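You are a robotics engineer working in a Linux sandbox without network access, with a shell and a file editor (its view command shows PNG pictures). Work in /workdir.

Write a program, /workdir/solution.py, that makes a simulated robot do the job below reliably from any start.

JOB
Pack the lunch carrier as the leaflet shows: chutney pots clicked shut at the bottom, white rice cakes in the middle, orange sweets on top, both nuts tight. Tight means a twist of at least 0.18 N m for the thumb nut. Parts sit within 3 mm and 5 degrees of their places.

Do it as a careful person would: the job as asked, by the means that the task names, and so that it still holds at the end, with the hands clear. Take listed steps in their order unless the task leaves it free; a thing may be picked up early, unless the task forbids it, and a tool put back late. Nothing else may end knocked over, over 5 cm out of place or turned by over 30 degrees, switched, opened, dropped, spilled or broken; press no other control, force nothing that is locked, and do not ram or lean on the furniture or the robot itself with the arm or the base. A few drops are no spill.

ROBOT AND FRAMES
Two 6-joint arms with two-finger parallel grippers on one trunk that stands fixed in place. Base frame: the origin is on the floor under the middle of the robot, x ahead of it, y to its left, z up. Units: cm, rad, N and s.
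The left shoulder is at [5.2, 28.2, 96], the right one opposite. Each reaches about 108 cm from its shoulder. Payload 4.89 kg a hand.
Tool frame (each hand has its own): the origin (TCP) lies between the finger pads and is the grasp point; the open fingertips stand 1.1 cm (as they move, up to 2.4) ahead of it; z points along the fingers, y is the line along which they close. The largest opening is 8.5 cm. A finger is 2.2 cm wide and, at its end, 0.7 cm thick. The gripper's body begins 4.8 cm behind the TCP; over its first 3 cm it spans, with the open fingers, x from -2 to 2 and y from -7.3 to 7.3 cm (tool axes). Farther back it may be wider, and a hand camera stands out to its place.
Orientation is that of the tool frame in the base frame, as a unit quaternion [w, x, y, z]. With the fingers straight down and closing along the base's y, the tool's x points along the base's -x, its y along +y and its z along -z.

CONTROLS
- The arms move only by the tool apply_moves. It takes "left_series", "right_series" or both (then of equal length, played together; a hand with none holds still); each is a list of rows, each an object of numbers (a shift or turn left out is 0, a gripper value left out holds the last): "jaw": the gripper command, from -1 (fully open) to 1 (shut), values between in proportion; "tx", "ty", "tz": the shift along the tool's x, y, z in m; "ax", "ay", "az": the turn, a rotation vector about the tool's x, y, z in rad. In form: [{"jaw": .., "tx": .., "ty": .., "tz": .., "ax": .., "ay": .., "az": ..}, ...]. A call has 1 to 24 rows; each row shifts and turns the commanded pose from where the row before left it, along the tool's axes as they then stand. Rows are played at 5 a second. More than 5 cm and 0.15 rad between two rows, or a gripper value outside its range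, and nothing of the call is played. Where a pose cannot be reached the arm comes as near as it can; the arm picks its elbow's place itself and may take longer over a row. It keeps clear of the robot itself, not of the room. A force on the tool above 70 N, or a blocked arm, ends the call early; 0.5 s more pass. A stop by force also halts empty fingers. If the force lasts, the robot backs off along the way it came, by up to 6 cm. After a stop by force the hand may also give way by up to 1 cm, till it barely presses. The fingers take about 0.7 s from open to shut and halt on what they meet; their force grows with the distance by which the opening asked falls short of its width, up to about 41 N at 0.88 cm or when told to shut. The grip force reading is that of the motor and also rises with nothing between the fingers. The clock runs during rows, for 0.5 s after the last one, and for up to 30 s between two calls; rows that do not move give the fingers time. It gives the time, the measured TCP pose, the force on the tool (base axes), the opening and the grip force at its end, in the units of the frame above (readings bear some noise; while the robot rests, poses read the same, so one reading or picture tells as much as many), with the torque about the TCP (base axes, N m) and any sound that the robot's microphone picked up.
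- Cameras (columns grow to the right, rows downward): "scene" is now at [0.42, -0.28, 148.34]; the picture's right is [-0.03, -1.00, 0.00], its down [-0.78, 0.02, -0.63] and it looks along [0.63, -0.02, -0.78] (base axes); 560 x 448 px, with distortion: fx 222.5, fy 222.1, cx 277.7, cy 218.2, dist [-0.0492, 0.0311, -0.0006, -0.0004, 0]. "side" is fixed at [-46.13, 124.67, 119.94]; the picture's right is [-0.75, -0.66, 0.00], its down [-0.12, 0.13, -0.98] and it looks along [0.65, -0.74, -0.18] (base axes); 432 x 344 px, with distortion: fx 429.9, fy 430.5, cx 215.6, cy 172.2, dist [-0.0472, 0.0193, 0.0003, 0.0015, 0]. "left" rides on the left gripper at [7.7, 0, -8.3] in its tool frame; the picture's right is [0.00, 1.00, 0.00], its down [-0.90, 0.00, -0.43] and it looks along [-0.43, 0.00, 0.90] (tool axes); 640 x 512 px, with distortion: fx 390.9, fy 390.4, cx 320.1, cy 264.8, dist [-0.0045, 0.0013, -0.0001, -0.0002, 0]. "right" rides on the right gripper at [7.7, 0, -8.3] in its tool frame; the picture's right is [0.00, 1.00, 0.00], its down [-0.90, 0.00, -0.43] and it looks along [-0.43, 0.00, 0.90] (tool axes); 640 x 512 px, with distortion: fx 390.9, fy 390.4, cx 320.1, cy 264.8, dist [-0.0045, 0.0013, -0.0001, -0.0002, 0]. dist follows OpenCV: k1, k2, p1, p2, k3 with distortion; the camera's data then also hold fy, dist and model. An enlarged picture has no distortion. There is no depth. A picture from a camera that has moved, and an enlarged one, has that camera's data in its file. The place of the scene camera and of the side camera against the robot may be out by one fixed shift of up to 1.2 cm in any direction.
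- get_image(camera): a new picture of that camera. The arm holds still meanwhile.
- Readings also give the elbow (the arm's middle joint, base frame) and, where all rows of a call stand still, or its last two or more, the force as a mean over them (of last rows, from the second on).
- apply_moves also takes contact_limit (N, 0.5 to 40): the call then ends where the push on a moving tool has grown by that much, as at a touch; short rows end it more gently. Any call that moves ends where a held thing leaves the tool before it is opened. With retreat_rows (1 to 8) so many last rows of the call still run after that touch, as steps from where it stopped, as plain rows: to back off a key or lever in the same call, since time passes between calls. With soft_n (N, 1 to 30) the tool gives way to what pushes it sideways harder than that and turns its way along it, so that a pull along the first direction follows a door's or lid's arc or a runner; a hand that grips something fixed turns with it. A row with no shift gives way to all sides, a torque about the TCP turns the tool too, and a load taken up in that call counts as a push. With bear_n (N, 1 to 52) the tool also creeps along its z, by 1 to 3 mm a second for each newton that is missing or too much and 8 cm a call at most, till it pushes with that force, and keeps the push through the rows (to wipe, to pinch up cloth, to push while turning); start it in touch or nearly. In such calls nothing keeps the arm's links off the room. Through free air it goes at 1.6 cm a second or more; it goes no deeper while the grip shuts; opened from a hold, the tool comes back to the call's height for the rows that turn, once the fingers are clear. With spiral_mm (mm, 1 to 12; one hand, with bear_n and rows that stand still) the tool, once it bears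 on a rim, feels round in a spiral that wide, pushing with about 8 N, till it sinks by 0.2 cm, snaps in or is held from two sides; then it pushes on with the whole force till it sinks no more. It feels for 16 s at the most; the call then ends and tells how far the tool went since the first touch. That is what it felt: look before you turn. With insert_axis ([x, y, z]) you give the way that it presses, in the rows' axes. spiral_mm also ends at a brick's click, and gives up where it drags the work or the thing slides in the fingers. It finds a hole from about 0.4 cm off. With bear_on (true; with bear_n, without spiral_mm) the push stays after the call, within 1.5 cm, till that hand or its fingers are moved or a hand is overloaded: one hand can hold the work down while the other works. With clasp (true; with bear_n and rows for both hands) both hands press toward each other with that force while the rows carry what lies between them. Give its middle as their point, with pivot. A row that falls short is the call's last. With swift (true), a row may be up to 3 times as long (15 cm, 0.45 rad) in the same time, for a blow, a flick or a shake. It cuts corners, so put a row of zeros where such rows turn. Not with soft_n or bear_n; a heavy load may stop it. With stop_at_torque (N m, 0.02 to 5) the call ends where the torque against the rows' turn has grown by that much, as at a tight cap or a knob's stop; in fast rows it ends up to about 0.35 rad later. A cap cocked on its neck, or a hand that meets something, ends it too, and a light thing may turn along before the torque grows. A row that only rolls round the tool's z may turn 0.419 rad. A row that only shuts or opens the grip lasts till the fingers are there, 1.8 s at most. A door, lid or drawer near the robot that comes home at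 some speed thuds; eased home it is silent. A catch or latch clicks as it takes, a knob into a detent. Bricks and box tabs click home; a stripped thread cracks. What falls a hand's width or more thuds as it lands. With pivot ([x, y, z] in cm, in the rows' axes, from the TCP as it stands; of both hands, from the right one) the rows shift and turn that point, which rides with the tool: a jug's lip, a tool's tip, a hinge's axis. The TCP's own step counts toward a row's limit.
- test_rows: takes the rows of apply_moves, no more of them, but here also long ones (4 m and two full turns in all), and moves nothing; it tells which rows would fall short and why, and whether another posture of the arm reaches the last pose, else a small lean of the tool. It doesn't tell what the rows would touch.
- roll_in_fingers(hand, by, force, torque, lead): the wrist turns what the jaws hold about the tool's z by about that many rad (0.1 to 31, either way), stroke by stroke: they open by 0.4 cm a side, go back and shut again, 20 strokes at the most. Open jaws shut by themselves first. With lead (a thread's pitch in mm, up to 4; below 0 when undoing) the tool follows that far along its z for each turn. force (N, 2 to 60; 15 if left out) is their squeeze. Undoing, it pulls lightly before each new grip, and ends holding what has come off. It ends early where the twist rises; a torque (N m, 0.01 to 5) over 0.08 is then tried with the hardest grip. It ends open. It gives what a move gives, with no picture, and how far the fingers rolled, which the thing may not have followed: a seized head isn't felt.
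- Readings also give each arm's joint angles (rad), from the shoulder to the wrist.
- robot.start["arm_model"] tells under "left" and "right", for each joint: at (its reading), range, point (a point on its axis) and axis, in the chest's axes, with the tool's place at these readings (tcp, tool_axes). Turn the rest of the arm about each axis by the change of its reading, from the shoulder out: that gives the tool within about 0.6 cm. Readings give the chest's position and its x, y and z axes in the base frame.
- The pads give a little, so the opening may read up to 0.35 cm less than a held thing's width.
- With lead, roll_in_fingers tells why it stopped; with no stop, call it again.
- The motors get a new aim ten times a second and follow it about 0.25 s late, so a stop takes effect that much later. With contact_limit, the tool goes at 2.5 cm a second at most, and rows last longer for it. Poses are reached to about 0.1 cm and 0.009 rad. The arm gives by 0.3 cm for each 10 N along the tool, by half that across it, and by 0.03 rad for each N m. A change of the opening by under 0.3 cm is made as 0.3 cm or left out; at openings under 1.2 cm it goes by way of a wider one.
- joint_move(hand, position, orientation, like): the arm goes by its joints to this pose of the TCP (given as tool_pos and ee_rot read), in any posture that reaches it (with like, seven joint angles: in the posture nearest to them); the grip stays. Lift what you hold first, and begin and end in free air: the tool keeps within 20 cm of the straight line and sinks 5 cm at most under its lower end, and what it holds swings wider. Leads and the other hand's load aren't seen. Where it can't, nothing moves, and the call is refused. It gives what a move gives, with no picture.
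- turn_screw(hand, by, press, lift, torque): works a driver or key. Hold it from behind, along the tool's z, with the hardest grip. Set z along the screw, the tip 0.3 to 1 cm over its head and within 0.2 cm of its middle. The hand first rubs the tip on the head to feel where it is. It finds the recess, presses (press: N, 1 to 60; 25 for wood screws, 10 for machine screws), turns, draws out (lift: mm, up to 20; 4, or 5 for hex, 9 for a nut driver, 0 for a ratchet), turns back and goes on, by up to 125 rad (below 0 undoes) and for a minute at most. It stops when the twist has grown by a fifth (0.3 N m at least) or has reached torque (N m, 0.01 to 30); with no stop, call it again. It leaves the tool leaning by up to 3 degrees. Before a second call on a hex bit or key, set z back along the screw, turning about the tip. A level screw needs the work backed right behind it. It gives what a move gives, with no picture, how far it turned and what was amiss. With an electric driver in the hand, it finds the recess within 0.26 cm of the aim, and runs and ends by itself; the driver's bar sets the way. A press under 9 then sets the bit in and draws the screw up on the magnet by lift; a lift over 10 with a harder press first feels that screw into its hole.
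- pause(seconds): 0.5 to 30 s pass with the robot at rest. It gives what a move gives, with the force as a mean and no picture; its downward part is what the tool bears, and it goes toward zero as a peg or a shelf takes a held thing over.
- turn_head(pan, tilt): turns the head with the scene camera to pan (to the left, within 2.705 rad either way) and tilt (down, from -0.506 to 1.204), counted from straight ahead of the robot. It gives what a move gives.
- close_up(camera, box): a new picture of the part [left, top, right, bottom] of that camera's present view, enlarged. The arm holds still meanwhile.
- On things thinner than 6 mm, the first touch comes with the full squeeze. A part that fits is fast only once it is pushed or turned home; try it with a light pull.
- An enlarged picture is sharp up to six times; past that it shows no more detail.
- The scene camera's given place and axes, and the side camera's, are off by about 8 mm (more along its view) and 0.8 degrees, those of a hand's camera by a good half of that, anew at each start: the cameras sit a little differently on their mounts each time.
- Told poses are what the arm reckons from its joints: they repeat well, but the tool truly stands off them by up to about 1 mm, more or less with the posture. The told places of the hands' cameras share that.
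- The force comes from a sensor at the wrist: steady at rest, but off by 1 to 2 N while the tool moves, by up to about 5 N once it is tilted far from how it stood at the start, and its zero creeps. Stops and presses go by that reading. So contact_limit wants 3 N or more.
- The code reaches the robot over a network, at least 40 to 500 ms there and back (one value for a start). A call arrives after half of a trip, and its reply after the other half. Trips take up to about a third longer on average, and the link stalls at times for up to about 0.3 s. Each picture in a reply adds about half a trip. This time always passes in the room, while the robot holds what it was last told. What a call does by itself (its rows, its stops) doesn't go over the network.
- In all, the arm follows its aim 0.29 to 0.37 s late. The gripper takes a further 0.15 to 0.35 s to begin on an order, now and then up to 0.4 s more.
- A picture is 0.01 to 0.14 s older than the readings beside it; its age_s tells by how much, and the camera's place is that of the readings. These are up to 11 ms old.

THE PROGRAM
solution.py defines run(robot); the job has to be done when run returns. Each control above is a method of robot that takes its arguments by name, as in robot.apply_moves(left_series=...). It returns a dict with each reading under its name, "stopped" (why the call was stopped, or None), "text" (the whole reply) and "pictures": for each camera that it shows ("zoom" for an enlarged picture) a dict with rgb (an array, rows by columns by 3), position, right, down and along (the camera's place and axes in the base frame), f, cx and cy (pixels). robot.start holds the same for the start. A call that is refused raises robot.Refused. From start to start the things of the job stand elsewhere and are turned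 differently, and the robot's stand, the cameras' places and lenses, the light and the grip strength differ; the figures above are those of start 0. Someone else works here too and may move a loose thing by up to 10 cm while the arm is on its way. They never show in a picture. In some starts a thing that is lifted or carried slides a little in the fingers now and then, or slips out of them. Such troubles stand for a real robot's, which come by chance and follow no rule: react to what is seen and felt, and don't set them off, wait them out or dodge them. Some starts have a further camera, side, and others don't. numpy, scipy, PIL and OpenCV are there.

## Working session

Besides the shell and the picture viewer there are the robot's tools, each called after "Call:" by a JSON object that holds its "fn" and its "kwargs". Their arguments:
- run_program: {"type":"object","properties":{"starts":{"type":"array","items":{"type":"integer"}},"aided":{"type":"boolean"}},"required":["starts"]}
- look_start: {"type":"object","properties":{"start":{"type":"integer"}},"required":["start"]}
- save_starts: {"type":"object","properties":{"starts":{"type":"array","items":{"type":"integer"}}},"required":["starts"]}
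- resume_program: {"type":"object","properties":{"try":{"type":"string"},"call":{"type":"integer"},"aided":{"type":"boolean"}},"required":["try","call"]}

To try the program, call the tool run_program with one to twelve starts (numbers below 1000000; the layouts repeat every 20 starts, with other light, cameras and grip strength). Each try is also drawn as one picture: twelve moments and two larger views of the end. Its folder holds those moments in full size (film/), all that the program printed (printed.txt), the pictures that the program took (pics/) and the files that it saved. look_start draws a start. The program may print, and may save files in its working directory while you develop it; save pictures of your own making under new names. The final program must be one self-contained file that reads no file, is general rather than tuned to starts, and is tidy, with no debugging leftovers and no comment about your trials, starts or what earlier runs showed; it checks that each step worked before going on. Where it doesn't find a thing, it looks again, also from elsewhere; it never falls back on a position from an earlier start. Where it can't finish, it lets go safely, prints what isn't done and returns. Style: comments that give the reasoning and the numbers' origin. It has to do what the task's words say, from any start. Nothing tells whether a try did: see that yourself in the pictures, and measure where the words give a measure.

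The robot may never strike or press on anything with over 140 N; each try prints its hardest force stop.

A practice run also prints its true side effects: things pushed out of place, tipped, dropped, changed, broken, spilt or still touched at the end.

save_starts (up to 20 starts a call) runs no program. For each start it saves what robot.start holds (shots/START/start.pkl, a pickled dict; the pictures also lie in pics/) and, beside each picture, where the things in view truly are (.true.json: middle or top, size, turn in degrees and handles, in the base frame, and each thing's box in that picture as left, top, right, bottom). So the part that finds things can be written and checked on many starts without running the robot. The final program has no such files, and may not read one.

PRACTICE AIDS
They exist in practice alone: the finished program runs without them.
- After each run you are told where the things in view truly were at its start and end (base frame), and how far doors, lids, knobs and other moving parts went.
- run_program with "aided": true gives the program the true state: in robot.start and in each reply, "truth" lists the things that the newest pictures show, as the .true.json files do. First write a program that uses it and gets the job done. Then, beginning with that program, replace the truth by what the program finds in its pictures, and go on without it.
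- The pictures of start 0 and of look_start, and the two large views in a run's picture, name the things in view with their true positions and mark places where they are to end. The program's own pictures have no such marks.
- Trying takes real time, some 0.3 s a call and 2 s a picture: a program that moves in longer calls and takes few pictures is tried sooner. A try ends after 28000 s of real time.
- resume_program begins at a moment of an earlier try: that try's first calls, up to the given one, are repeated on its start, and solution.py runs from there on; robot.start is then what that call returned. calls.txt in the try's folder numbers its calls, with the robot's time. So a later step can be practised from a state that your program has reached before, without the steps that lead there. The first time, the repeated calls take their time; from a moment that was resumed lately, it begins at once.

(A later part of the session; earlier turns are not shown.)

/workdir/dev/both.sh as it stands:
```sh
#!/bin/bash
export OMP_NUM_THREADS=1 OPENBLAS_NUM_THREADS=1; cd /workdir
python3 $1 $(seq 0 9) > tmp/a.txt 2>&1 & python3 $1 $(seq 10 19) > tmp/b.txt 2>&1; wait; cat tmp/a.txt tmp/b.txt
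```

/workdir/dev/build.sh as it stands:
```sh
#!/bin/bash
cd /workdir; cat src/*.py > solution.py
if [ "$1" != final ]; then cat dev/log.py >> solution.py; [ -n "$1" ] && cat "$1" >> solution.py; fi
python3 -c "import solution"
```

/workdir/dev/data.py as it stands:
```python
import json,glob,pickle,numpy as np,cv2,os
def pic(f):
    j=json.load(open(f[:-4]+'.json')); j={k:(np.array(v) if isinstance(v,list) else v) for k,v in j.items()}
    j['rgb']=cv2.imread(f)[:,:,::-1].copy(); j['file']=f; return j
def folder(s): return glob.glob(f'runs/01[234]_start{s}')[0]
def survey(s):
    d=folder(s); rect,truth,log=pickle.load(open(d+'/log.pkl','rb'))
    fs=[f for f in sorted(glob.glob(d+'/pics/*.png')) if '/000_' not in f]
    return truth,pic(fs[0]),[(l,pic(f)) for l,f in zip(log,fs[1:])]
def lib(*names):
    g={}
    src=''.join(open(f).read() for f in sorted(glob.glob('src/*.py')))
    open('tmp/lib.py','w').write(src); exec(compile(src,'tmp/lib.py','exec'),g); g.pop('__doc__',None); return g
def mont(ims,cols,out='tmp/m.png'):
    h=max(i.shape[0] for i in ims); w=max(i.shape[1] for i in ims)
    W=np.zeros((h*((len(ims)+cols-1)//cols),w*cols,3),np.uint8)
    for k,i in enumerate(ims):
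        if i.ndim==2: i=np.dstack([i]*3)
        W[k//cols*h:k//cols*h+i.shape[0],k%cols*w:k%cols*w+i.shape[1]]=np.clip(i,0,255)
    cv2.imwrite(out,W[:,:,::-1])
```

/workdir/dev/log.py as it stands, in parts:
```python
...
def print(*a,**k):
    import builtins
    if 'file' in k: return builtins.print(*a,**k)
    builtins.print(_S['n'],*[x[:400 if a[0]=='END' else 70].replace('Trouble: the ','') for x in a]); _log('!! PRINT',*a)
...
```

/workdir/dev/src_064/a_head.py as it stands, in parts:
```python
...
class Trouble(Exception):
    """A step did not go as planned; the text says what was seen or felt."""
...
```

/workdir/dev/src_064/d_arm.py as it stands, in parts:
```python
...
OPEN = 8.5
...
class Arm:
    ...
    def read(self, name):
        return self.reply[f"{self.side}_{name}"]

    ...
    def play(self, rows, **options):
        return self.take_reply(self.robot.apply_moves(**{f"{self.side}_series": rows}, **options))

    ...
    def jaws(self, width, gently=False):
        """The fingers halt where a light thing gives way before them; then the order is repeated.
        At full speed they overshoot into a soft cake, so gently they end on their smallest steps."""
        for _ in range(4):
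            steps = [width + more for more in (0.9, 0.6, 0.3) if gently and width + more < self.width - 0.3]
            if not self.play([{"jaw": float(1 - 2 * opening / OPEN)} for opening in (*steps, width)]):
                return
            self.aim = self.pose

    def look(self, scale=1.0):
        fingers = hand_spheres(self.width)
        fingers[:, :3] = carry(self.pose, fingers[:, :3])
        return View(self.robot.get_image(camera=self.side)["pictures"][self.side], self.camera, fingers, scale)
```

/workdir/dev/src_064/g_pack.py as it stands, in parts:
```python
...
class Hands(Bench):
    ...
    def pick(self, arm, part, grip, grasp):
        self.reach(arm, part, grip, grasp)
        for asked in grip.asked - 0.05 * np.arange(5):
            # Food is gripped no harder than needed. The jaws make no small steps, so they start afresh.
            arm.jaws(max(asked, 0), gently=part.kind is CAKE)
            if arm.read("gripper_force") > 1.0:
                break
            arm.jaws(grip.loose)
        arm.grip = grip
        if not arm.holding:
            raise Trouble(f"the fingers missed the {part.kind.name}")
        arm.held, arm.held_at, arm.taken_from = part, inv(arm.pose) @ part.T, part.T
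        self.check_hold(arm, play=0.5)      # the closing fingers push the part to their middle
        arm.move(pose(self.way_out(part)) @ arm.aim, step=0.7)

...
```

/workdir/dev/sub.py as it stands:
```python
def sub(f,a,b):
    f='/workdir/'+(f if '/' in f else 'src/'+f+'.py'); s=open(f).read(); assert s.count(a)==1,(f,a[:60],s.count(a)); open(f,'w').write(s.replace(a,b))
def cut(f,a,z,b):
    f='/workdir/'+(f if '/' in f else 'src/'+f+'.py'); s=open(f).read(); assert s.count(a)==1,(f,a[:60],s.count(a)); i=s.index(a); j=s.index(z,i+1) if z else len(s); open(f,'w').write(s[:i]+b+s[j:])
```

```bash
cd /workdir && cat dev/x_food.py | head -40; ls runs | grep -E "^05[2-5]"; for r in runs/05[2-5]*; do echo $r; head -c 700 $r/printed.txt; done 2>/dev/null | cut -c1-260 | head -50
```

```text
def run(robot):
    f=open('log.txt','w'); arms={s:Arm(robot,s) for s in ('left','right')}
    for name,kind in (('sweet',SWEET),('rice cake',CAKE)):
        T=robot.start['truth']; c=min((t['centre'] for t in T if name in t['name']),key=lambda p:p[0])
        arm=arms['right']; g=GRIPS[kind]
        arm.jaws(g.wide); arm.move(raised(arm.aim,max(0,95-arm.aim[2,3])))
        for h in (18,6,5):
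            c=min((t['centre'] for t in T if name in t['name']),key=lambda p:np.linalg.norm(np.subtract(p,c)))
            G=level((c[0],c[1],74.4 if c[2]-kind.height/2>74.2 else 74),0)@g.tool(0,0)
            arm.move(raised(G,h)); T=robot.get_image(camera='right')['truth']
        arm.settle(raised(G,2)); arm.sink(2,feel=5)
        st=lambda:'%.2f/%.1f'%(arm.width,arm.read('gripper_force'))
        stops=[]; play=Arm.play
        def p(rows,**o):
            s=play(arm,rows,**o)
            if s: stops.append(st()); arm.aim=arm.pose
            return s
        arm.play=p
        print(name,file=f)
        for k in range(14):
            del stops[:]; arm.jaws(g.asked,gently=True); a=st(); p([{'tz':-.005}]*2+[{}]); print(a,st(),stops or '',end='| ',file=f,flush=True)
            p([{'tz':float(arm.pose[2,3]-G[2,3])/200}]*2+[{}])
            arm.jaws(g.wide if k%3 else g.loose); arm.aim=arm.pose; arm.move(G@pose((0,[0,.08,-.08][k%3],0)))
        print(file=f)
        arm.jaws(g.wide); arm.move(raised(arm.aim,15))
052_start68
053_start0
053_start1
053_start2
053_start3
053_start4
053_start5
054_start1
054_start2
054_start40
054_start68
055_start0
055_start1
055_start2
055_start3
055_start68
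runs/052_start68
start [('pot', [70.6, -5.2, 76.3], 0), ('pot', [74.6, -0.7, 76.3], 0), ('lid', [74.6, -0.7, 77.4], 0), ('lid', [70.6, -5.3, 77.5], 0)] [0.  0.3 0.2]  109.82
round [('pot', [70.6, -5.2, 76.3], 0), ('pot', [74.6, -0.7, 76.3], 0), ('lid', [74.6, -0.7, 77.4], 0), ('lid', [70.6, -5.3, 77.5], 0)] [-0.1 -0.3 -0.2]  79.36
lifted [('pot', [70.6, -5.2, 77.8], 0), ('pot', [74.6, -0.7, 76.3], 0), ('lid', [74.6, -0.7, 77.4], 0), ('lid', [70.5, -5.2, 79.0], 0)] [ 0.9 -0.6 -0.8]  80.85
lifted [('pot', [70.6, -5.2, 77.9], 0), ('pot', [74.6, -0.7, 76.3], 0), ('lid', [74.6, -0.7, 77.4], 0), ('lid', [70.5, -5.2, 79.1], 0)] [ 0.2 -0.3 -0.5]  81.01
lifted [('pot', [70.6, -5.2, 78.0], 0), ('pot', [74.6, -0.7, 76.runs/053_start0
4.6 4.65/0.1(1.3) 4.65/0.1(0.9) 4.65/0.1(0.9) 4.65/0.2(1.0)
4.3 4.32/0.0(1.5) 4.32/0.1(0.9) 4.32/0.0(0.9) 4.32/0.1(0.9)
4.0 4.03/0.1(1.5) 4.03/0.1(1.0) 4.03/0.0(0.9) 4.03/0.0(0.9)
3.7 3.73/0.1(1.5) 3.73/0.1(0.9) 3.73/0.0(0.9) 3.73/0.0(1.0)
3.4 3.43/0.0(1.5) 3.43/0.1(0.9) 3.43/0.0(0.9) 3.43/0.0(1.0)
3.0 3.04/0.1(1.3) 3.04/0.0(0.9) 3.04/0.0(0.9) 3.04/0.1(1.0)
0 0.00/30.5(1.3) 0.00/29.9(0.9) 0.00/29.6(0.9) 0.00/30.2(1.0)
time: 42.2
left_tool_pos: [65.0, 25.15, 102.37]
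left_ee_rot: [0.001, 0.0, 1.0, 0.0]
left_ft_force: [0.5, 0.3, -0.2]
left_mean force: [0.49, 0.33, -0.05]
left_moment: [-0.05, 0.08, -0.03]
left_grip_width: 8.51
left_gripper_force: 0.0
left_joint angles: [0.058, 0.286, 0.0, 1.548,runs/053_start1
4.41/2.1(1.7) 4.41/1.8(1.3) 4.41/2.3(1.3)
4.41/1.7(1.7) 4.41/1.5(1.3) 4.41/2.3(1.3)
4.41/1.9(2.6) 4.41/1.2(1.3) 4.41/2.0(1.3)
4.38/2.5(1.9) 4.38/2.4(1.3) 4.38/2.1(1.2)
4.41/1.9(2.7) 4.41/1.9(1.2) 4.41/2.0(1.3)
4.38/1.9(1.9) 4.38/2.1(1.2) 4.38/2.5(1.3)
4.41/1.5!(2.4) 4.41/2.0(1.3) 4.41/2.1(1.2)
4.38/2.2(1.7) 4.38/2.3(1.3) 4.38/2.4(1.3)
4.41/1.7(2.5) 4.41/1.4(1.3) 4.41/1.5(1.2)
4.38/1.7(1.9) 4.38/2.0(1.3) 4.38/2.0(1.2)
5.25/0.9!(2.5) 4.38/1.7(1.3) 4.38/1.8(1.2)
4.41/2.0!(2.4) 4.41/2.0(1.3) 4.41/2.0(1.2)
4.38/2.5(1.7) 4.38/2.2(1.3) 4.38/2.3(1.3)
4.41/1.6!(2.4) 4.41/2.0(1.3) 4.41/2.0(1.3)
runs/053_start2
5.25/0.0(1.3) 4.45/1.9(1.3) 4.45/2.3(0.9) 4.45/2.1(0.9)
5.18/0.0(1.1) 4.42/2.6(1.3) 4.42/2.6(0.9) 4.42/2.8(1.0)
5.28/0.1(1.3) 4.35/3.0(1.3) 4.35/2.1(0.9) 4.35/2.3(0.9)
5.25/0.0(1.1) 4.45/2.1(1.4) 4.42/1.9(1.5) 4.42/2.3(0.9)
5.15/0.0(1.3) 4.35/2.6(1.4) 4.35/1.9(0.9) 4.35/2.9(0.9)
5.25/0.0(1.3) 3.97/19.2(2.3) 4.42/0.7!(0.7) 4.42/1.3(0.9)
5.18/0.0(1.1) 4.35/1.6(1.3) 4.35/1.4(1.0) 4.35/1.2(0.9)
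5.25/0.1(1.3) 4.42/1.7(1.3) 4.35/1.8!(1.0) 4.35/1.5(0.9)
5.25/0.0(1.1) 4.42/0.9(1.3) 4.42/1.6(0.9) 4.42/0.9(0.9)
5.15/0.1(1.3) 4.35/1.8(1.3) 4.35/2.4(0.9) 4.35/1.5(1.0)
5.25/0.0(1.3) 4.42/1.1(1.3) 4.42/0.7(0.9) 4.42/1.1(1.0)
5.15/0.2(1.1) 4.35/1.4(1.3) 4.35/1.8(0.9) 4.35/1.8(0.9)
5.25/0.1(1.3) 4.42/1.9(1.runs/053_start3
```

```bash
cd /workdir && python3 - <<'E'
import glob,re
for f in sorted(glob.glob('runs/058*/log.txt')+glob.glob('runs/06[04]*/log.txt')):
    L=open(f).read().split('\n'); cur=''; out=[]; strong=''
    for i,l in enumerate(L):
        m=re.search(r'  (?:rescue )?plan ([a-z ]+)',l)
        if m: cur=m.group(1)
        if 'fit reach rice cake' in l and 'rescue' not in L[i-2]:
            s=[]
            for x in L[i+1:i+14]:
                m=re.search(r'w ([\d.]+) g ([\d.]+)',x)
                if not m: break
                s.append('%s/%s'%m.groups()+'!'*('left the' in x))
            out.append(' '.join(s[1:]))
        if 'fit reach tin' in l and not strong:
            m=re.search(r'apply (.) .*w ([\d.]+) g ([\d.]+)',L[i+2]); strong=m and m.groups()
    print(f[5:-8],strong,' | '.join(out[:3]))
E
```

```text
058_start80 ('r', '0.43', '30.3') 4.35/2.1
058_start81 ('l', '0.45', '37.7') 4.35/4.0 | 4.35/3.0
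058_start82 ('r', '0.43', '31.6') 4.32/0.6! 4.32/0.7 5.41/0.1 4.29/1.6 | 4.36/1.1! 4.36/1.4
058_start83 ('l', '0.43', '26.9') 4.36/2.7 | 4.39/2.9
058_start84 ('l', '0.43', '34.3') 4.37/1.5 | 4.37/3.1
058_start85 ('l', '0.44', '30.8') 4.29/2.1 | 4.24/3.0 | 4.29/2.4
058_start86 ('l', '0.45', '30.7') 4.4/2.3 | 4.35/2.6
058_start87 ('r', '0.43', '30.8') 4.41/2.3 | 4.33/2.8
058_start88 ('l', '0.43', '38.3') 4.27/2.9 | 4.27/2.5
058_start89 ('l', '0.45', '33.0') 4.45/2.9 | 4.42/3.0
058_start90 ('r', '0.43', '36.6') 4.32/1.8 | 4.32/2.2
058_start91 ('l', '0.44', '33.9') 4.36/2.0 | 4.36/2.9
060_start100 ('r', '0.44', '37.9') 4.33/1.5 | 4.33/2.0
060_start101 ('l', '0.44', '29.2') 4.4/1.1! 4.35/1.4 | 4.28/2.7
060_start102 ('r', '0.43', '40.4') 4.25/4.0 | 4.27/3.7
060_start103 ('l', '0.45', '30.7') 4.28/2.9 | 4.37/1.0! 4.37/1.6
060_start92 ('l', '0.43', '35.3') 4.23/3.5 | 4.23/4.2
060_start93 ('l', '0.45', '36.3')  | 4.32/1.7 | 4.42/1.8
060_start94 ('l', '0.44', '35.7') 4.32/2.2 | 4.32/2.9 | 4.32/3.3
060_start95 ('l', '0.44', '39.8') 4.32/4.0 | 4.32/3.1
060_start96 ('l', '0.45', '32.7') 4.35/1.2! 4.35/1.5 | 4.35/1.6! 4.32/1.2
060_start97 ('l', '0.43', '30.8') 4.33/3.5 | 4.35/3.3
060_start98 ('l', '0.44', '28.9') 4.37/2.9 | 4.33/3.1 | 4.33/2.9
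060_start99 ('l', '0.44', '29.2') 4.29/0.0 5.37/0.0 4.29/0.1 5.43/0.1 4.25/0.1 5.43/0.0 4.11/0.1 5.43/0.0 4.11/0.0 5.39/0.2 | 4.29/2.4 | 4.29/2.5
064_start104 ('l', '0.46', '28.8') 4.33/3.0 | 4.26/6.9! 4.64/9.1! 4.45/2.5
064_start105 ('l', '0.44', '32.6') 4.35/1.1! 4.35/1.6 | 4.23/3.5
064_start106 ('l', '0.44', '36.6') 4.35/1.9! 4.35/2.1 | 4.39/0.7! 4.39/1.4
064_start107 ('r', '0.44', '40.2') 4.32/2.8 | 4.32/2.8
064_start108 ('l', '0.44', '37.9') 4.22/3.2 | 4.45/1.7! 4.39/1.3
064_start109 ('l', '0.45', '25.9') 4.45/1.0! 4.45/1.9 | 4.45/1.9! 5.28/0.0! 4.08/20.8 | 4.4/7.2! 4.4/1.2! 4.4/1.6
064_start110 ('l', '0.44', '41.9') 4.4/0.5! 4.35/0.9 5.47/0.1 4.28/0.6 5.36/0.1 4.17/1.8 | 4.32/1.9
064_start111 ('l', '0.46', '36.5') 4.37/2.2 | 4.37/2.5
064_start112 ('l', '0.45', '35.1') 4.2/3.1 | 4.33/1.3! 4.33/0.5 5.4/0.1 4.25/1.8
064_start113 ('l', '0.43', '29.7') 4.43/2.7 | 4.4/2.7
064_start114 ('l', '0.45', '28.1') 4.35/1.9 | 4.4/3.2 | 4.4/3.1
064_start115 ('l', '0.44', '25.9') 4.4/1.6 | 4.4/1.8
```

```bash
cd /workdir && cat > tmp/e.py <<'E'
import sys; sys.path.insert(0,'dev')
from sub import *
cut('d_arm','''        """The fingers halt where a light thing gives way''','    def look(','''        """The fingers halt where a light thing gives way before them; then the order is repeated.
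        At full speed they overshoot into a soft cake, so gently they end on their smallest steps,
        and are given time until their motor is down to what the cake can bear."""
        for _ in range(6):
            steps = [width + more for more in (0.9, 0.6, 0.3) if gently and width + more < self.width - 0.3]
            if self.play([{"jaw": float(1 - 2 * opening / OPEN)} for opening in (*steps, width)]):
                self.aim = self.pose
            elif not gently or self.read("gripper_force") < 7:
                return

''')
sub('g_pack','''        if not arm.holding:
            raise Trouble(f"the fingers missed the {part.kind.name}")
''','''        if not arm.holding:
            arm.jaws(grip.loose)
            raise Trouble(f"the fingers missed the {part.kind.name}")
''')
E
python3 tmp/e.py && dev/build.sh && cat src/c_vision.py src/c_vsearch.py
```

```text
# ---------------------------------------------------------------- pictures

def ramp(value, zero, one):
    return np.clip((value - zero) / (one - zero), 0, 1)


class Camera:
    def __init__(self):
        self.mount = np.eye(4)      # how it truly sits, against what is told
        self.table_tint = None      # log(R/G) and log(B/G) of the table top, as it sees them


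class View:
    """A picture with its geometry. For a hand's camera, fingers holds the gripper's spheres."""

    def __init__(self, picture, camera, fingers=(), scale=1.0):
        self.camera, self.fingers = camera, fingers
        self.told = pose(picture["position"], Rotation.from_matrix(
            np.column_stack([picture["right"], picture["down"], picture["along"]])).as_rotvec())
        self.focal = scale * np.array([picture["f"], picture.get("fy", picture["f"])])
        self.centre = scale * np.array([picture["cx"], picture["cy"]]) - 0.5    # told from the pixel's corner
        self.bend = picture.get("dist", (0, 0))[:2]
        self.rgb = cv2.resize(picture["rgb"], None, fx=scale, fy=scale, interpolation=cv2.INTER_AREA)
        # Edges are sought in brightness and two colour differences; these weigh more, as shadows lack them.
        mix = np.float32([[1 / 3, -1.5, -0.75], [1 / 3, 0, 1.5], [1 / 3, 1.5, -0.75]])
        self.detail = 120 * np.log(cv2.GaussianBlur(self.rgb.astype(np.float32), (0, 0), 0.7) + 30) @ mix
        self.mask_fingers()

    def mask_fingers(self):
        self.free = np.zeros(self.rgb.shape[:2], np.uint8)
        self.free[4:-4, 4:-4] = 1
        for *middle, radius in self.fingers:
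            seen = carry(inv(self.T), middle)
            if radius < 1 and seen[2] > 3:
                size = self.focal[0] * (radius + 0.1) * np.linalg.norm(seen) / seen[2] ** 2
                cv2.circle(self.free, np.int32(self.project(middle)).tolist(), int(size), 0, -1)

    def mask(self, corners):
        cv2.fillPoly(self.free, [np.int32(self.project(corners))], 0)

    @property
    def T(self):
        return self.told @ self.camera.mount

    def project(self, points):
        seen = carry(inv(self.T), points)
        flat = np.clip(seen[..., :2] / np.maximum(seen[..., 2:], 0.01), -9, 9)
        r2 = np.minimum((flat ** 2).sum(-1, keepdims=True), 3)
        return flat * (1 + self.bend[0] * r2 + self.bend[1] * r2 ** 2) * self.focal + self.centre

    @staticmethod
    def sample(image, pixels, how=cv2.INTER_LINEAR):
        return cv2.remap(image, pixels.astype(np.float32), None, how)

    def index(self, pixels):
        """Rows and columns; what lies outside the picture is moved to its border, which is not free."""
        return tuple(np.clip(pixels[..., 1 - k] + 0.5, 0, self.free.shape[k] - 1).astype(int) for k in (0, 1))

    def shows(self, pixels):
        return self.free[self.index(pixels)] > 0

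    def tint(self):
        logs = np.log(cv2.GaussianBlur(self.rgb.astype(np.float32), (0, 0), 1.2) + 3)
        return logs[..., ::2] - logs[..., 1:2]

    def likeness(self, colour):
        """How well each pixel has this colour, 0 to 1. Tints count from the blue table's, which
        takes out the camera's colour cast; a neutral grey is then about 0.2 redder."""
        red, blue = np.moveaxis(self.tint() - self.camera.table_tint, -1, 0)
        light = cv2.blur(self.rgb.mean(2, dtype=np.float32), (3, 3))
        bare = (np.hypot(red, blue) < 0.12) & (self.free > 0)
        light /= np.median(light[bare] if bare.sum() > 500 else light)
        grey = ramp(red, 0.06, 0.16) * ramp(red, 0.6, 0.45) * ramp(blue, -0.7, -0.5)
        return {"grey": lambda: grey,
                "white": lambda: grey * ramp(light, 1.0, 1.4),
                "black": lambda: grey * ramp(light, 1.5, 1.1),
                "red": lambda: ramp(red, 0.5, 0.8) * ramp(blue, -0.7, -0.5),
                "orange": lambda: ramp(red, 0.3, 0.5) * ramp(blue, -0.45, -0.65),
                "chutney": lambda: ramp(red, 0.2, 0.1) * ramp(blue, -0.35, -0.65),
                "not blue": lambda: ramp(blue, -0.1, -0.25)}[colour]()


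def mosaic(views, grid, layer):
    """Mean of layer(view) over the views that show each point of the grid, and where any does."""
    total, count = 0, 0
    for view in views:
        pixels = view.project(grid)
        shown = view.shows(pixels)
        total, count = total + view.sample(layer(view), pixels) * shown, count + shown
    return (total / np.maximum(count, 1)).astype(np.float32), count > 0


def find_table(views, z):
    """The table top, as the rectangle round the largest blue area in front of the robot."""
    grid = plan_grid((85, 0), 65, z, 0.5)
    blue, shown = mosaic(views, grid, lambda view: view.tint() @ np.float32((-1, 1)))
    room, top = np.percentile(blue[shown], (30, 96))
    mask = cv2.morphologyEx(np.uint8(shown & (blue > (room + top) / 2)), cv2.MORPH_OPEN, np.ones((2, 2)))
    count, labels, stats, _ = cv2.connectedComponentsWithStats(cv2.dilate(mask, np.ones((7, 7))))
    if count < 2 or top - room < 0.2:
        raise Trouble("no table in sight")
    points = grid[(labels == 1 + stats[1:, cv2.CC_STAT_AREA].argmax()) & (mask > 0)]
    middle, size, degrees = cv2.minAreaRect(np.float32(points[:, :2]))
    slab = block(0, half=np.divide(size, 2), bottom=-z)
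    return Part(Kind("table", [slab]), level((*middle, z), np.radians(degrees)))


def learn_table_tint(views, table):
    """More than a third of the top lies bare, and that is the bluest of what is on it."""
    grid = plan_grid(table.T[:2, 3], table.kind.radius, table.T[2, 3], 0.5)
    on_top = table.distance(grid) < 0.01
    tints = np.vstack([view.sample(view.tint(), view.project(grid))[on_top & view.shows(view.project(grid))]
                       for view in views])
    blue = tints[:, 1] - tints[:, 0]
    return np.median(tints[blue > np.percentile(blue, 60)], axis=0)


def propose(kind, views, table, count):
    """Rough poses at which the kind's colour fills its outline and ends there, best first."""
    cell = 0.4 if kind.radius > 3 else 0.25
    grid = plan_grid(table.T[:2, 3], table.kind.radius + 2, table.T[2, 3] + kind.patch_z, cell)
    off_table = table.beside(grid) > (0 if kind.radius > 3 else 3.5)    # a small thing may stand on the very edge
    likeness, _ = mosaic(views, grid, lambda view: view.likeness(kind.colour))
    inside, around = likeness * ~off_table, np.maximum(likeness, off_table)     # the floor speaks against a thing
    stencil = plan_grid((0, 0), kind.radius + 1, 0, cell)
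    yaws = np.arange(0, max(kind.period, 1e-3), 0.7 / kind.radius)
    best, best_yaw = np.zeros(likeness.shape), np.zeros(likeness.shape)
    for yaw in yaws:
        outside = depth_outside(kind.patch, carry(level((0, 0, 0), -yaw), stencil)[..., :2])
        inner, outer = (outside < 0) & (outside > -1.5), (outside > 0) & (outside < 1)
        score = cv2.filter2D(inside, -1, inner / inner.sum()) - cv2.filter2D(around, -1, outer / outer.sum())
        best_yaw[score > best] = yaw
        best = np.maximum(best, score)
    best[table.beside(grid) > 1.5] = 0
    found = []
    while len(found) < count and best.max() > 0.15:
        at = np.unravel_index(best.argmax(), best.shape)
        found.append((best[at], level((*grid[at][:2], table.T[2, 3]), best_yaw[at])))
        best[np.linalg.norm(grid - grid[at], axis=2) < min(kind.radius, 4)] = 0
    return found


SIGHT = np.arange(0.5, 24, 0.5)     # steps along a line of sight


def edges_towards(part, eye):
    """The edge points that the part turns towards an eye, and the piece of edge that each stands
    for; all in the part's frame."""
    lines = list(part.look.lines if eye[2] > part.kind.height / 2 else part.look.under)
    axes = np.linalg.svd([eye])[2]
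    for body in part.look.bodies:
        seen = (body - eye) @ axes.T
        flat = seen[:, 1:] / seen[:, :1]
        order = cv2.convexHull(np.float32(1000 * flat), returnPoints=False).ravel()
        order = np.r_[order, order[0]]
        way = np.r_[0, np.cumsum(np.linalg.norm(np.diff(flat[order], axis=0), axis=1))]
        even = np.linspace(0, way[-1], 33 if part.kind.period else 81)
        lines.append(np.column_stack([np.interp(even, way, axis) for axis in body[order].T]))
    points = np.vstack([line[1:-1] for line in lines])
    pieces = np.vstack([line[2:] - line[:-2] for line in lines]) / 2
    if part.kind.period != np.pi:   # only the steel parts' blocks are exact enough to hide their own edges
        return points, pieces
    rays = points[:, None] + unit(eye - points)[:, None] * SIGHT[:24, None]
    shown = (depth_outside(part.kind.blocks, rays) > np.minimum(0.15 * SIGHT[:24] - 0.15, 0.15)).all(1)
    return points[shown], pieces[shown]


def unhidden(placed, view, others):
    """Which of these points none of the others hides from the view."""
    shown = view.shows(view.project(placed))
    rays = placed[:, None] + unit(view.T[:3, 3] - placed)[:, None] * SIGHT[:, None]
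    for other in others:
        near = shown & (np.linalg.norm(rays - other.middle, axis=2).min(1) < other.kind.radius + other.kind.height / 2)
        if near.any():
            shown[near] = other.distance(rays[near]).min(1) > 0.15
    return shown


def outline(part, view, others):
    """The part's edge points that the view shows, in the part's frame, with their pixels and
    the edges' normals in the picture."""
    points, pieces = edges_towards(part, carry(inv(part.T), view.T[:3, 3]))
    shown = unhidden(carry(part.T, points), view, [other for other in others if other is not part])
    points, pieces = points[shown], pieces[shown]
    pixels = view.project(carry(part.T, points))
    return points, pixels, unit(view.project(carry(part.T, points + 0.01 * pieces)) - pixels)[:, ::-1] * (1, -1)


STEP = 0.25     # pixels between the samples across an edge


def edge_strength(view, pixels, normals, reach):
    """Change of colour per pixel across each edge point, at offsets within reach; the change
    along the edge is taken off, so that grain and crossing edges count for little."""
    offsets = np.arange(-int(reach / STEP) - 2, int(reach / STEP) + 3) * STEP
    across = pixels[:, None] + offsets[:, None] * normals[:, None]
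    left, middle, right = (view.sample(view.detail, across + side * normals[:, None, ::-1] * (1, -1), cv2.INTER_CUBIC)
                           for side in (-1, 0, 1))
    colour = (left + middle + right) / 3
    strength = np.linalg.norm(colour[:, 4:] - colour[:, :-4], axis=2)
    return offsets[2:-2], strength, np.linalg.norm(right - left, axis=2)[:, 2:-2] / 2


def nearest_edges(view, pixels, normals, reach):
    """Offset of the best edge within reach of each point, and whether there is one."""
    offsets, strength, along = edge_strength(view, pixels, normals, reach)
    inner = strength[:, 1:-1]
    peak = (inner >= strength[:, :-2]) & (inner > strength[:, 2:]) & (inner > 2.5 + 2 * along[:, 1:-1])
    at = (peak * np.sqrt(inner) / (1 + (offsets[1:-1] / reach) ** 2)).argmax(1) + 1
    before, here, after = (strength[np.arange(len(at)), at + k] for k in (-1, 0, 1))
    return offsets[at] + STEP * (after - before) / np.maximum(4 * here - 2 * before - 2 * after, 1e-3), peak.any(1)


def sensitivity(part, view, points, normals):
    """Pixels that each point moves along its normal for a shift and turn of the part, and of
    the camera, each in its own frame."""
    between = inv(view.T) @ part.T
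    seen = carry(between, points)
    slope = np.column_stack([normals, -(normals * seen[:, :2]).sum(1) / seen[:, 2]]) * view.focal[0] / seen[:, 2:]
    own = slope @ between[:3, :3]
    return np.hstack([own, np.cross(points, own)]), -np.hstack([slope, np.cross(seen, slope)])


def adjust(parts, views, freedom, reaches, others=(), cameras=()):
    """Robust least squares that draws the parts' edges onto those in the pictures. freedom is
    the spread expected of a part's shift and turn; the cameras named get their mounts fitted too."""
    spread = np.r_[np.tile(freedom, len(parts)), np.tile((0.5, 0.5, 0.5, 0.02, 0.02, 0.02), len(cameras))]
    total = np.zeros(len(spread))
    for reach in reaches:
        rows, misses = [np.zeros((0, len(spread)))], [np.zeros(0)]
        for (i, part), view in itertools.product(enumerate(parts), views):
            points, pixels, normals = outline(part, view, others)
            if len(points):
                offsets, found = nearest_edges(view, pixels, normals, reach)
                row = np.zeros((found.sum(), len(spread) // 6, 6))
                row[:, i], of_camera = sensitivity(part, view, points[found], normals[found])
                if view.camera in cameras:
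                    row[:, len(parts) + cameras.index(view.camera)] = of_camera
                rows.append(row.reshape(-1, len(spread)) * spread)
                misses.append(offsets[found])
        rows, misses, change = np.vstack(rows), np.concatenate(misses), np.zeros(len(spread))
        for _ in range(6):
            weighted = rows.T / (1 + (3 * (rows @ change - misses) / reach) ** 2)
            change = np.linalg.solve(weighted @ rows + np.eye(len(spread)), weighted @ misses - total)
        total += change
        twists = (change * spread).reshape(-1, 2, 3)
        for part, twist in zip(parts, twists):
            part.T = part.T @ pose(*twist)
        for camera, twist in zip(cameras, twists[len(parts):]):
            camera.mount = camera.mount @ pose(*twist)


def agreement(part, views, others=()):
    """The share of the part's visible edges that the pictures bear out."""
    hits = []
    for view in views:
        points, pixels, normals = outline(part, view, others)
        if len(points):
            hits.extend(nearest_edges(view, pixels, normals, 1.5)[1])
    return np.sum(hits) / max(len(hits), 20)


def colour_share(part, view):
    """How much of the middle of the part has its kind's colour."""
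    grid = carry(part.T, plan_grid((0, 0), 0.5 * part.kind.radius, part.kind.patch_z, 0.2))
    return view.sample(view.likeness(part.kind.colour), view.project(grid)).mean()


TRIALS = np.vstack([np.zeros(6), RANDOM.uniform(-2, 2, (3000, 6))])


def locate(part, views, freedom, others=()):
    """Fits the part's pose within about twice freedom of the present one; gives the agreement.
    Least squares alone may settle on a neighbouring edge, so trial poses are scored first."""
    freedom, expected = np.array(freedom, float), part.T
    for scale in (1, 0.35):
        trials = TRIALS * freedom * scale
        score = -0.1 * ((TRIALS * scale * (freedom > 0)) ** 2).sum(1)
        for view in views:
            points, pixels, normals = outline(part, view, others)
            if len(points):
                moved = np.clip(sensitivity(part, view, points, normals)[0] @ trials.T, -60, 60)
                offsets, strength, along = edge_strength(view, pixels, normals, np.abs(moved).max() + 1)
                merit = np.maximum(strength - along - 1, 0)
                slack = 2 * int(moved.std() / 6 / STEP) + 1
                merit = cv2.blur(cv2.dilate(merit / (merit + 4), np.ones((1, slack))), (slack, 1))
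                score += np.take_along_axis(merit, np.rint((moved - offsets[0]) / STEP).astype(int), 1).sum(0)
        part.T = part.T @ pose(*trials[score.argmax()].reshape(2, 3))
    fits = []
    for part.T in (expected, part.T):
        adjust([part], views, freedom, (3, 2, 1.5), others)
        fits.append((agreement(part, views, others), part.T))
    agreed, part.T = max(fits, key=first)
    return agreed


# ---------------------------------------------------------------- finding a fallen part

def lowest_point(kind, ups):
    """How far up a part's lowest point is from its origin, for upward directions in its frame."""
    look = kind.fallen
    return (ups @ np.vstack(look.lines + look.under + look.bodies)[::3].T).min(-1)


def unexplained_edges(view, known):
    """For eight directions, each pixel's distance from the nearest edge of that direction that
    belongs to none of the known parts."""
    across, down = (cv2.Sobel(view.detail, cv2.CV_32F, *order) for order in ((1, 0), (0, 1)))
    edges = cv2.Canny(np.int16(across), np.int16(down), 14, 28, L2gradient=True)
    for part in known:
        _, pixels, normals = outline(part, view, known)
        stretch = np.clip(np.linalg.norm(pixels - np.roll(pixels, 1, 0), axis=1, keepdims=True), 1, 12) / 2
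        for pixel, along in zip(pixels, stretch * normals[:, ::-1] * (1, -1)):
            cv2.line(edges, *np.int32(np.rint([pixel - along, pixel + along])).tolist(), 0, 2)
    direction = np.angle(((across + 1j * down) ** 2).sum(2)) / 2 + np.pi / 2
    return np.array([cv2.distanceTransform(
        np.uint8((edges == 0) | (np.abs(wrap(direction - k * np.pi / 8, np.pi)) > 0.33)), cv2.DIST_L2, 3) for k in range(8)])


class Search:
    """Looks for a part that may lie any way up, on the table or on the known parts. Poses are drawn
    at random, and the best are varied by less and less."""

    def __init__(self, kind, views, known, table):
        self.kind, self.views, self.known, self.table = kind, views, known, table
        self.edges = [unexplained_edges(view, known) for view in views]
        self.colours = [view.likeness(kind.colour) for view in views]
        self.middle = np.array([0, 0, kind.height / 2])
        # The outline from each of many sides, as 64 points that each stand for an equal length.
        k = np.arange(300) + 0.5
        spiral = np.sqrt(k * (300 - k)) * np.exp(2.4j * k)      # the golden angle spreads them evenly
        self.sides = np.column_stack([spiral.real, spiral.imag, k - 150]) / 150
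        outlines = []
        for side in self.sides:
            points, pieces = edges_towards(Part(kind, None, kind.fallen), self.middle + 32 * side)
            way = np.cumsum(np.linalg.norm(np.cross(pieces, side), axis=1))
            chosen = np.searchsorted(way, way[-1] * (0.618 * np.arange(64) % 1))
            outlines.append((points[chosen] - self.middle, unit(pieces[chosen]), way[-1] / (2 * np.pi * kind.radius)))
        self.points, self.tangents, self.lengths = map(np.array, zip(*outlines))
        self.bulk = RANDOM.choice(kind.bulk, 12) - self.middle

    def score(self, turns, middles, slack, count, hiding=False):
        """The length of outline that lies within slack of an edge, less a charge for all of it,
        plus the share of the bulk that has the right colour; a mean over the pictures that cover the place."""
        total, covering, back = 0, 0, turns.transpose(0, 2, 1)
        for view, edges, colour in zip(self.views, self.edges, self.colours):
            to_eye = view.T[:3, 3] - middles
            side = (np.einsum("mij,mj->mi", back, to_eye) @ self.sides.T).argmax(1)
            points = self.points[side, :count] @ back + middles[:, None]
            pixels = view.project(points)
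            ahead = view.project(points + 0.1 * self.tangents[side, :count] @ back) - pixels
            direction = np.rint(np.arctan2(ahead[..., 1], ahead[..., 0]) * 8 / np.pi).astype(int) % 8
            at = view.index(pixels)
            off = edges[(direction, *at)] * np.linalg.norm(to_eye, axis=1, keepdims=True) / view.focal[0]
            shown = unhidden(points.reshape(-1, 3), view, self.known).reshape(off.shape) if hiding else view.free[at]
            total += self.lengths[side] * (shown * (1 / (1 + (off / slack) ** 4) - 0.35)).mean(1)
            total += 0.3 * (colour * view.free)[view.index(view.project(0.8 * self.bulk @ back + middles[:, None]))].mean(1)
            covering += view.free[at].mean(1)
        return total / np.maximum(covering, 2) - in_leaflet(self.kind, middles, self.known)

    def supported(self, turns, middles):
        """The middles, moved to a height between lying on the table and lying on what is near."""
        top = np.zeros(len(middles))
        for other in self.known:
            for piece in other.kind.blocks if other.kind is not LEAFLET else ():
                near = depth_outside([piece], carry(inv(other.T), middles)[:, :2]) < self.kind.radius
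                top[near] = np.maximum(top[near], other.T[2, 3] + piece[6] - self.table.T[2, 3])
        ground = self.table.T[2, 3] + turns[:, 2] @ self.middle - lowest_point(self.kind, turns[:, 2])
        return np.column_stack([middles[:, :2], np.clip(middles[:, 2], ground, ground + top)]), ground, top

    def draw(self, near, spread, count, tipped):
        """Random poses. If not tipped they are upright, on the side or upside down."""
        tilts = RANDOM.random(count) if tipped else RANDOM.choice((0, 0.5, 1), count)
        sides = RANDOM.uniform(0, 2 * np.pi, count) * (RANDOM.random(count) < 0.5)
        turns = Rotation.from_euler("ZXZ", np.column_stack(
            [RANDOM.uniform(0, 2 * np.pi, count), np.pi * tilts, sides])).as_matrix()
        middles = near + RANDOM.normal(0, spread, (count, 3)) * RANDOM.choice((0.3, 0.6, 1, 2), (count, 1))
        middles, ground, top = self.supported(turns, middles)
        middles[:, 2] = ground + top * np.maximum(RANDOM.uniform(-0.3, 1, count), 0) ** 1.5
        on_table = self.table.beside(middles) < 1.5
        return turns[on_table], middles[on_table]

    def best(self, turns, middles, scores, count):
        """The best poses, but only one of any that are much alike."""
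        order = np.argsort(-scores)[:40 * count]
        cells = np.rint(np.hstack([middles[order] / 1.2, 2 * turns[order, :, 2]]))
        order = order[np.sort(np.unique(cells, axis=0, return_index=True)[1])[:count]]
        return turns[order], middles[order], scores[order]

    def candidates(self, near, spread, tipped):
        slack, batches, size = 0.3 + 0.05 * self.kind.radius, [], 4 if tipped else 2
        for _ in range(int(3 + 2 * spread)):
            turns, middles = self.draw(near, spread, 1800 * size, tipped)
            batches.append(self.best(turns, middles, self.score(turns, middles, slack, 24), 75 * size))
        turns, middles, _ = self.best(*map(np.concatenate, zip(*batches)), 150 * size)
        for slack, count in zip(np.geomspace(slack, 0.14, 7), (100, 60, 40, 25, 15, 8, 4)):
            copies = 2500 * size // len(turns)
            turns, middles = np.repeat(turns, copies, 0), np.repeat(middles, copies, 0)
            change = RANDOM.normal(0, slack, (len(turns), 6)) * RANDOM.uniform(0.2, 1.5, (len(turns), 1))
            change[1::4, 5] *= 8        # the eyelets count for little, so their direction is found late
            if not tipped:              # then it turns only about the vertical or about its own axis
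                change[:, 3:] = change[:, 5:] * np.where(change[:, 4:5] > 0, turns[:, 2], (0, 0, 1))
            change[::copies] = 0
            turns = turns @ Rotation.from_rotvec(1.5 * change[:, 3:] / self.kind.radius).as_matrix()
            middles = self.supported(turns, middles + change[:, :3])[0]
            turns, middles, _ = self.best(turns, middles, self.score(turns, middles, slack, 64), count * size)
        return [pose(middle, Rotation.from_matrix(turn).as_rotvec()) @ pose(-self.middle) for turn, middle in zip(turns, middles)]

    def find(self, near, spread):
        """The likeliest pose near a point, as (rating, part). Mirror images offer edges that are roughly
        right, so the rating also asks that the pictures bear the edges out to the pixel."""
        found = []
        for T in self.candidates(near, spread, False) + self.candidates(near, spread, True):
            part = Part(self.kind, T, self.kind.fallen)
            adjust([part], self.views, (0.2, 0.2, 0.2, 0.05, 0.05, 0.05 * (self.kind.period > 0)), (3, 2, 1.5), self.known)
            score = self.score(part.T[None, :3, :3], part.middle[None], 0.14, 64, hiding=True)[0]
            found.append((score * agreement(part, self.views, self.known) ** 2, part))
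        return max(found, key=first)
```

```bash
cd /workdir && dev/both.sh dev/fake.py | python3 -c "
import sys,collections
print(collections.Counter(l.strip().split('|')[-1][-40:].rstrip('0123456789. s') for l in sys.stdin))" | cut -c1-600; dev/build.sh final && wc solution.py && python3 - <<'E'
import ast,re,collections
s=open('solution.py').read(); t=ast.parse(s)
names=[n.name for n in ast.walk(t) if isinstance(n,(ast.FunctionDef,ast.ClassDef))]+[x.id for n in t.body if isinstance(n,ast.Assign) for x in ast.walk(n.targets[0]) if isinstance(x,ast.Name)]
print('unused',[n for n in names if len(re.findall(r'\b'+n+r'\b',s))<2]); print(max(map(len,s.split('\n'))))
print(re.findall(r'.*(?:open\(|pickle|truth|debug|\bstart \d|\btrial\b|\bruns?\b \d).*',s))
E
cp solution.py dev/final_065.py
```

```text
Counter({'Hl 0.1 55d row': 18, 'Hl 0.1 45d row': 2})
 1833 12521 97965 solution.py
unused []
130
['    Least squares alone may settle on a neighbouring edge, so trial poses are scored first."""']
```

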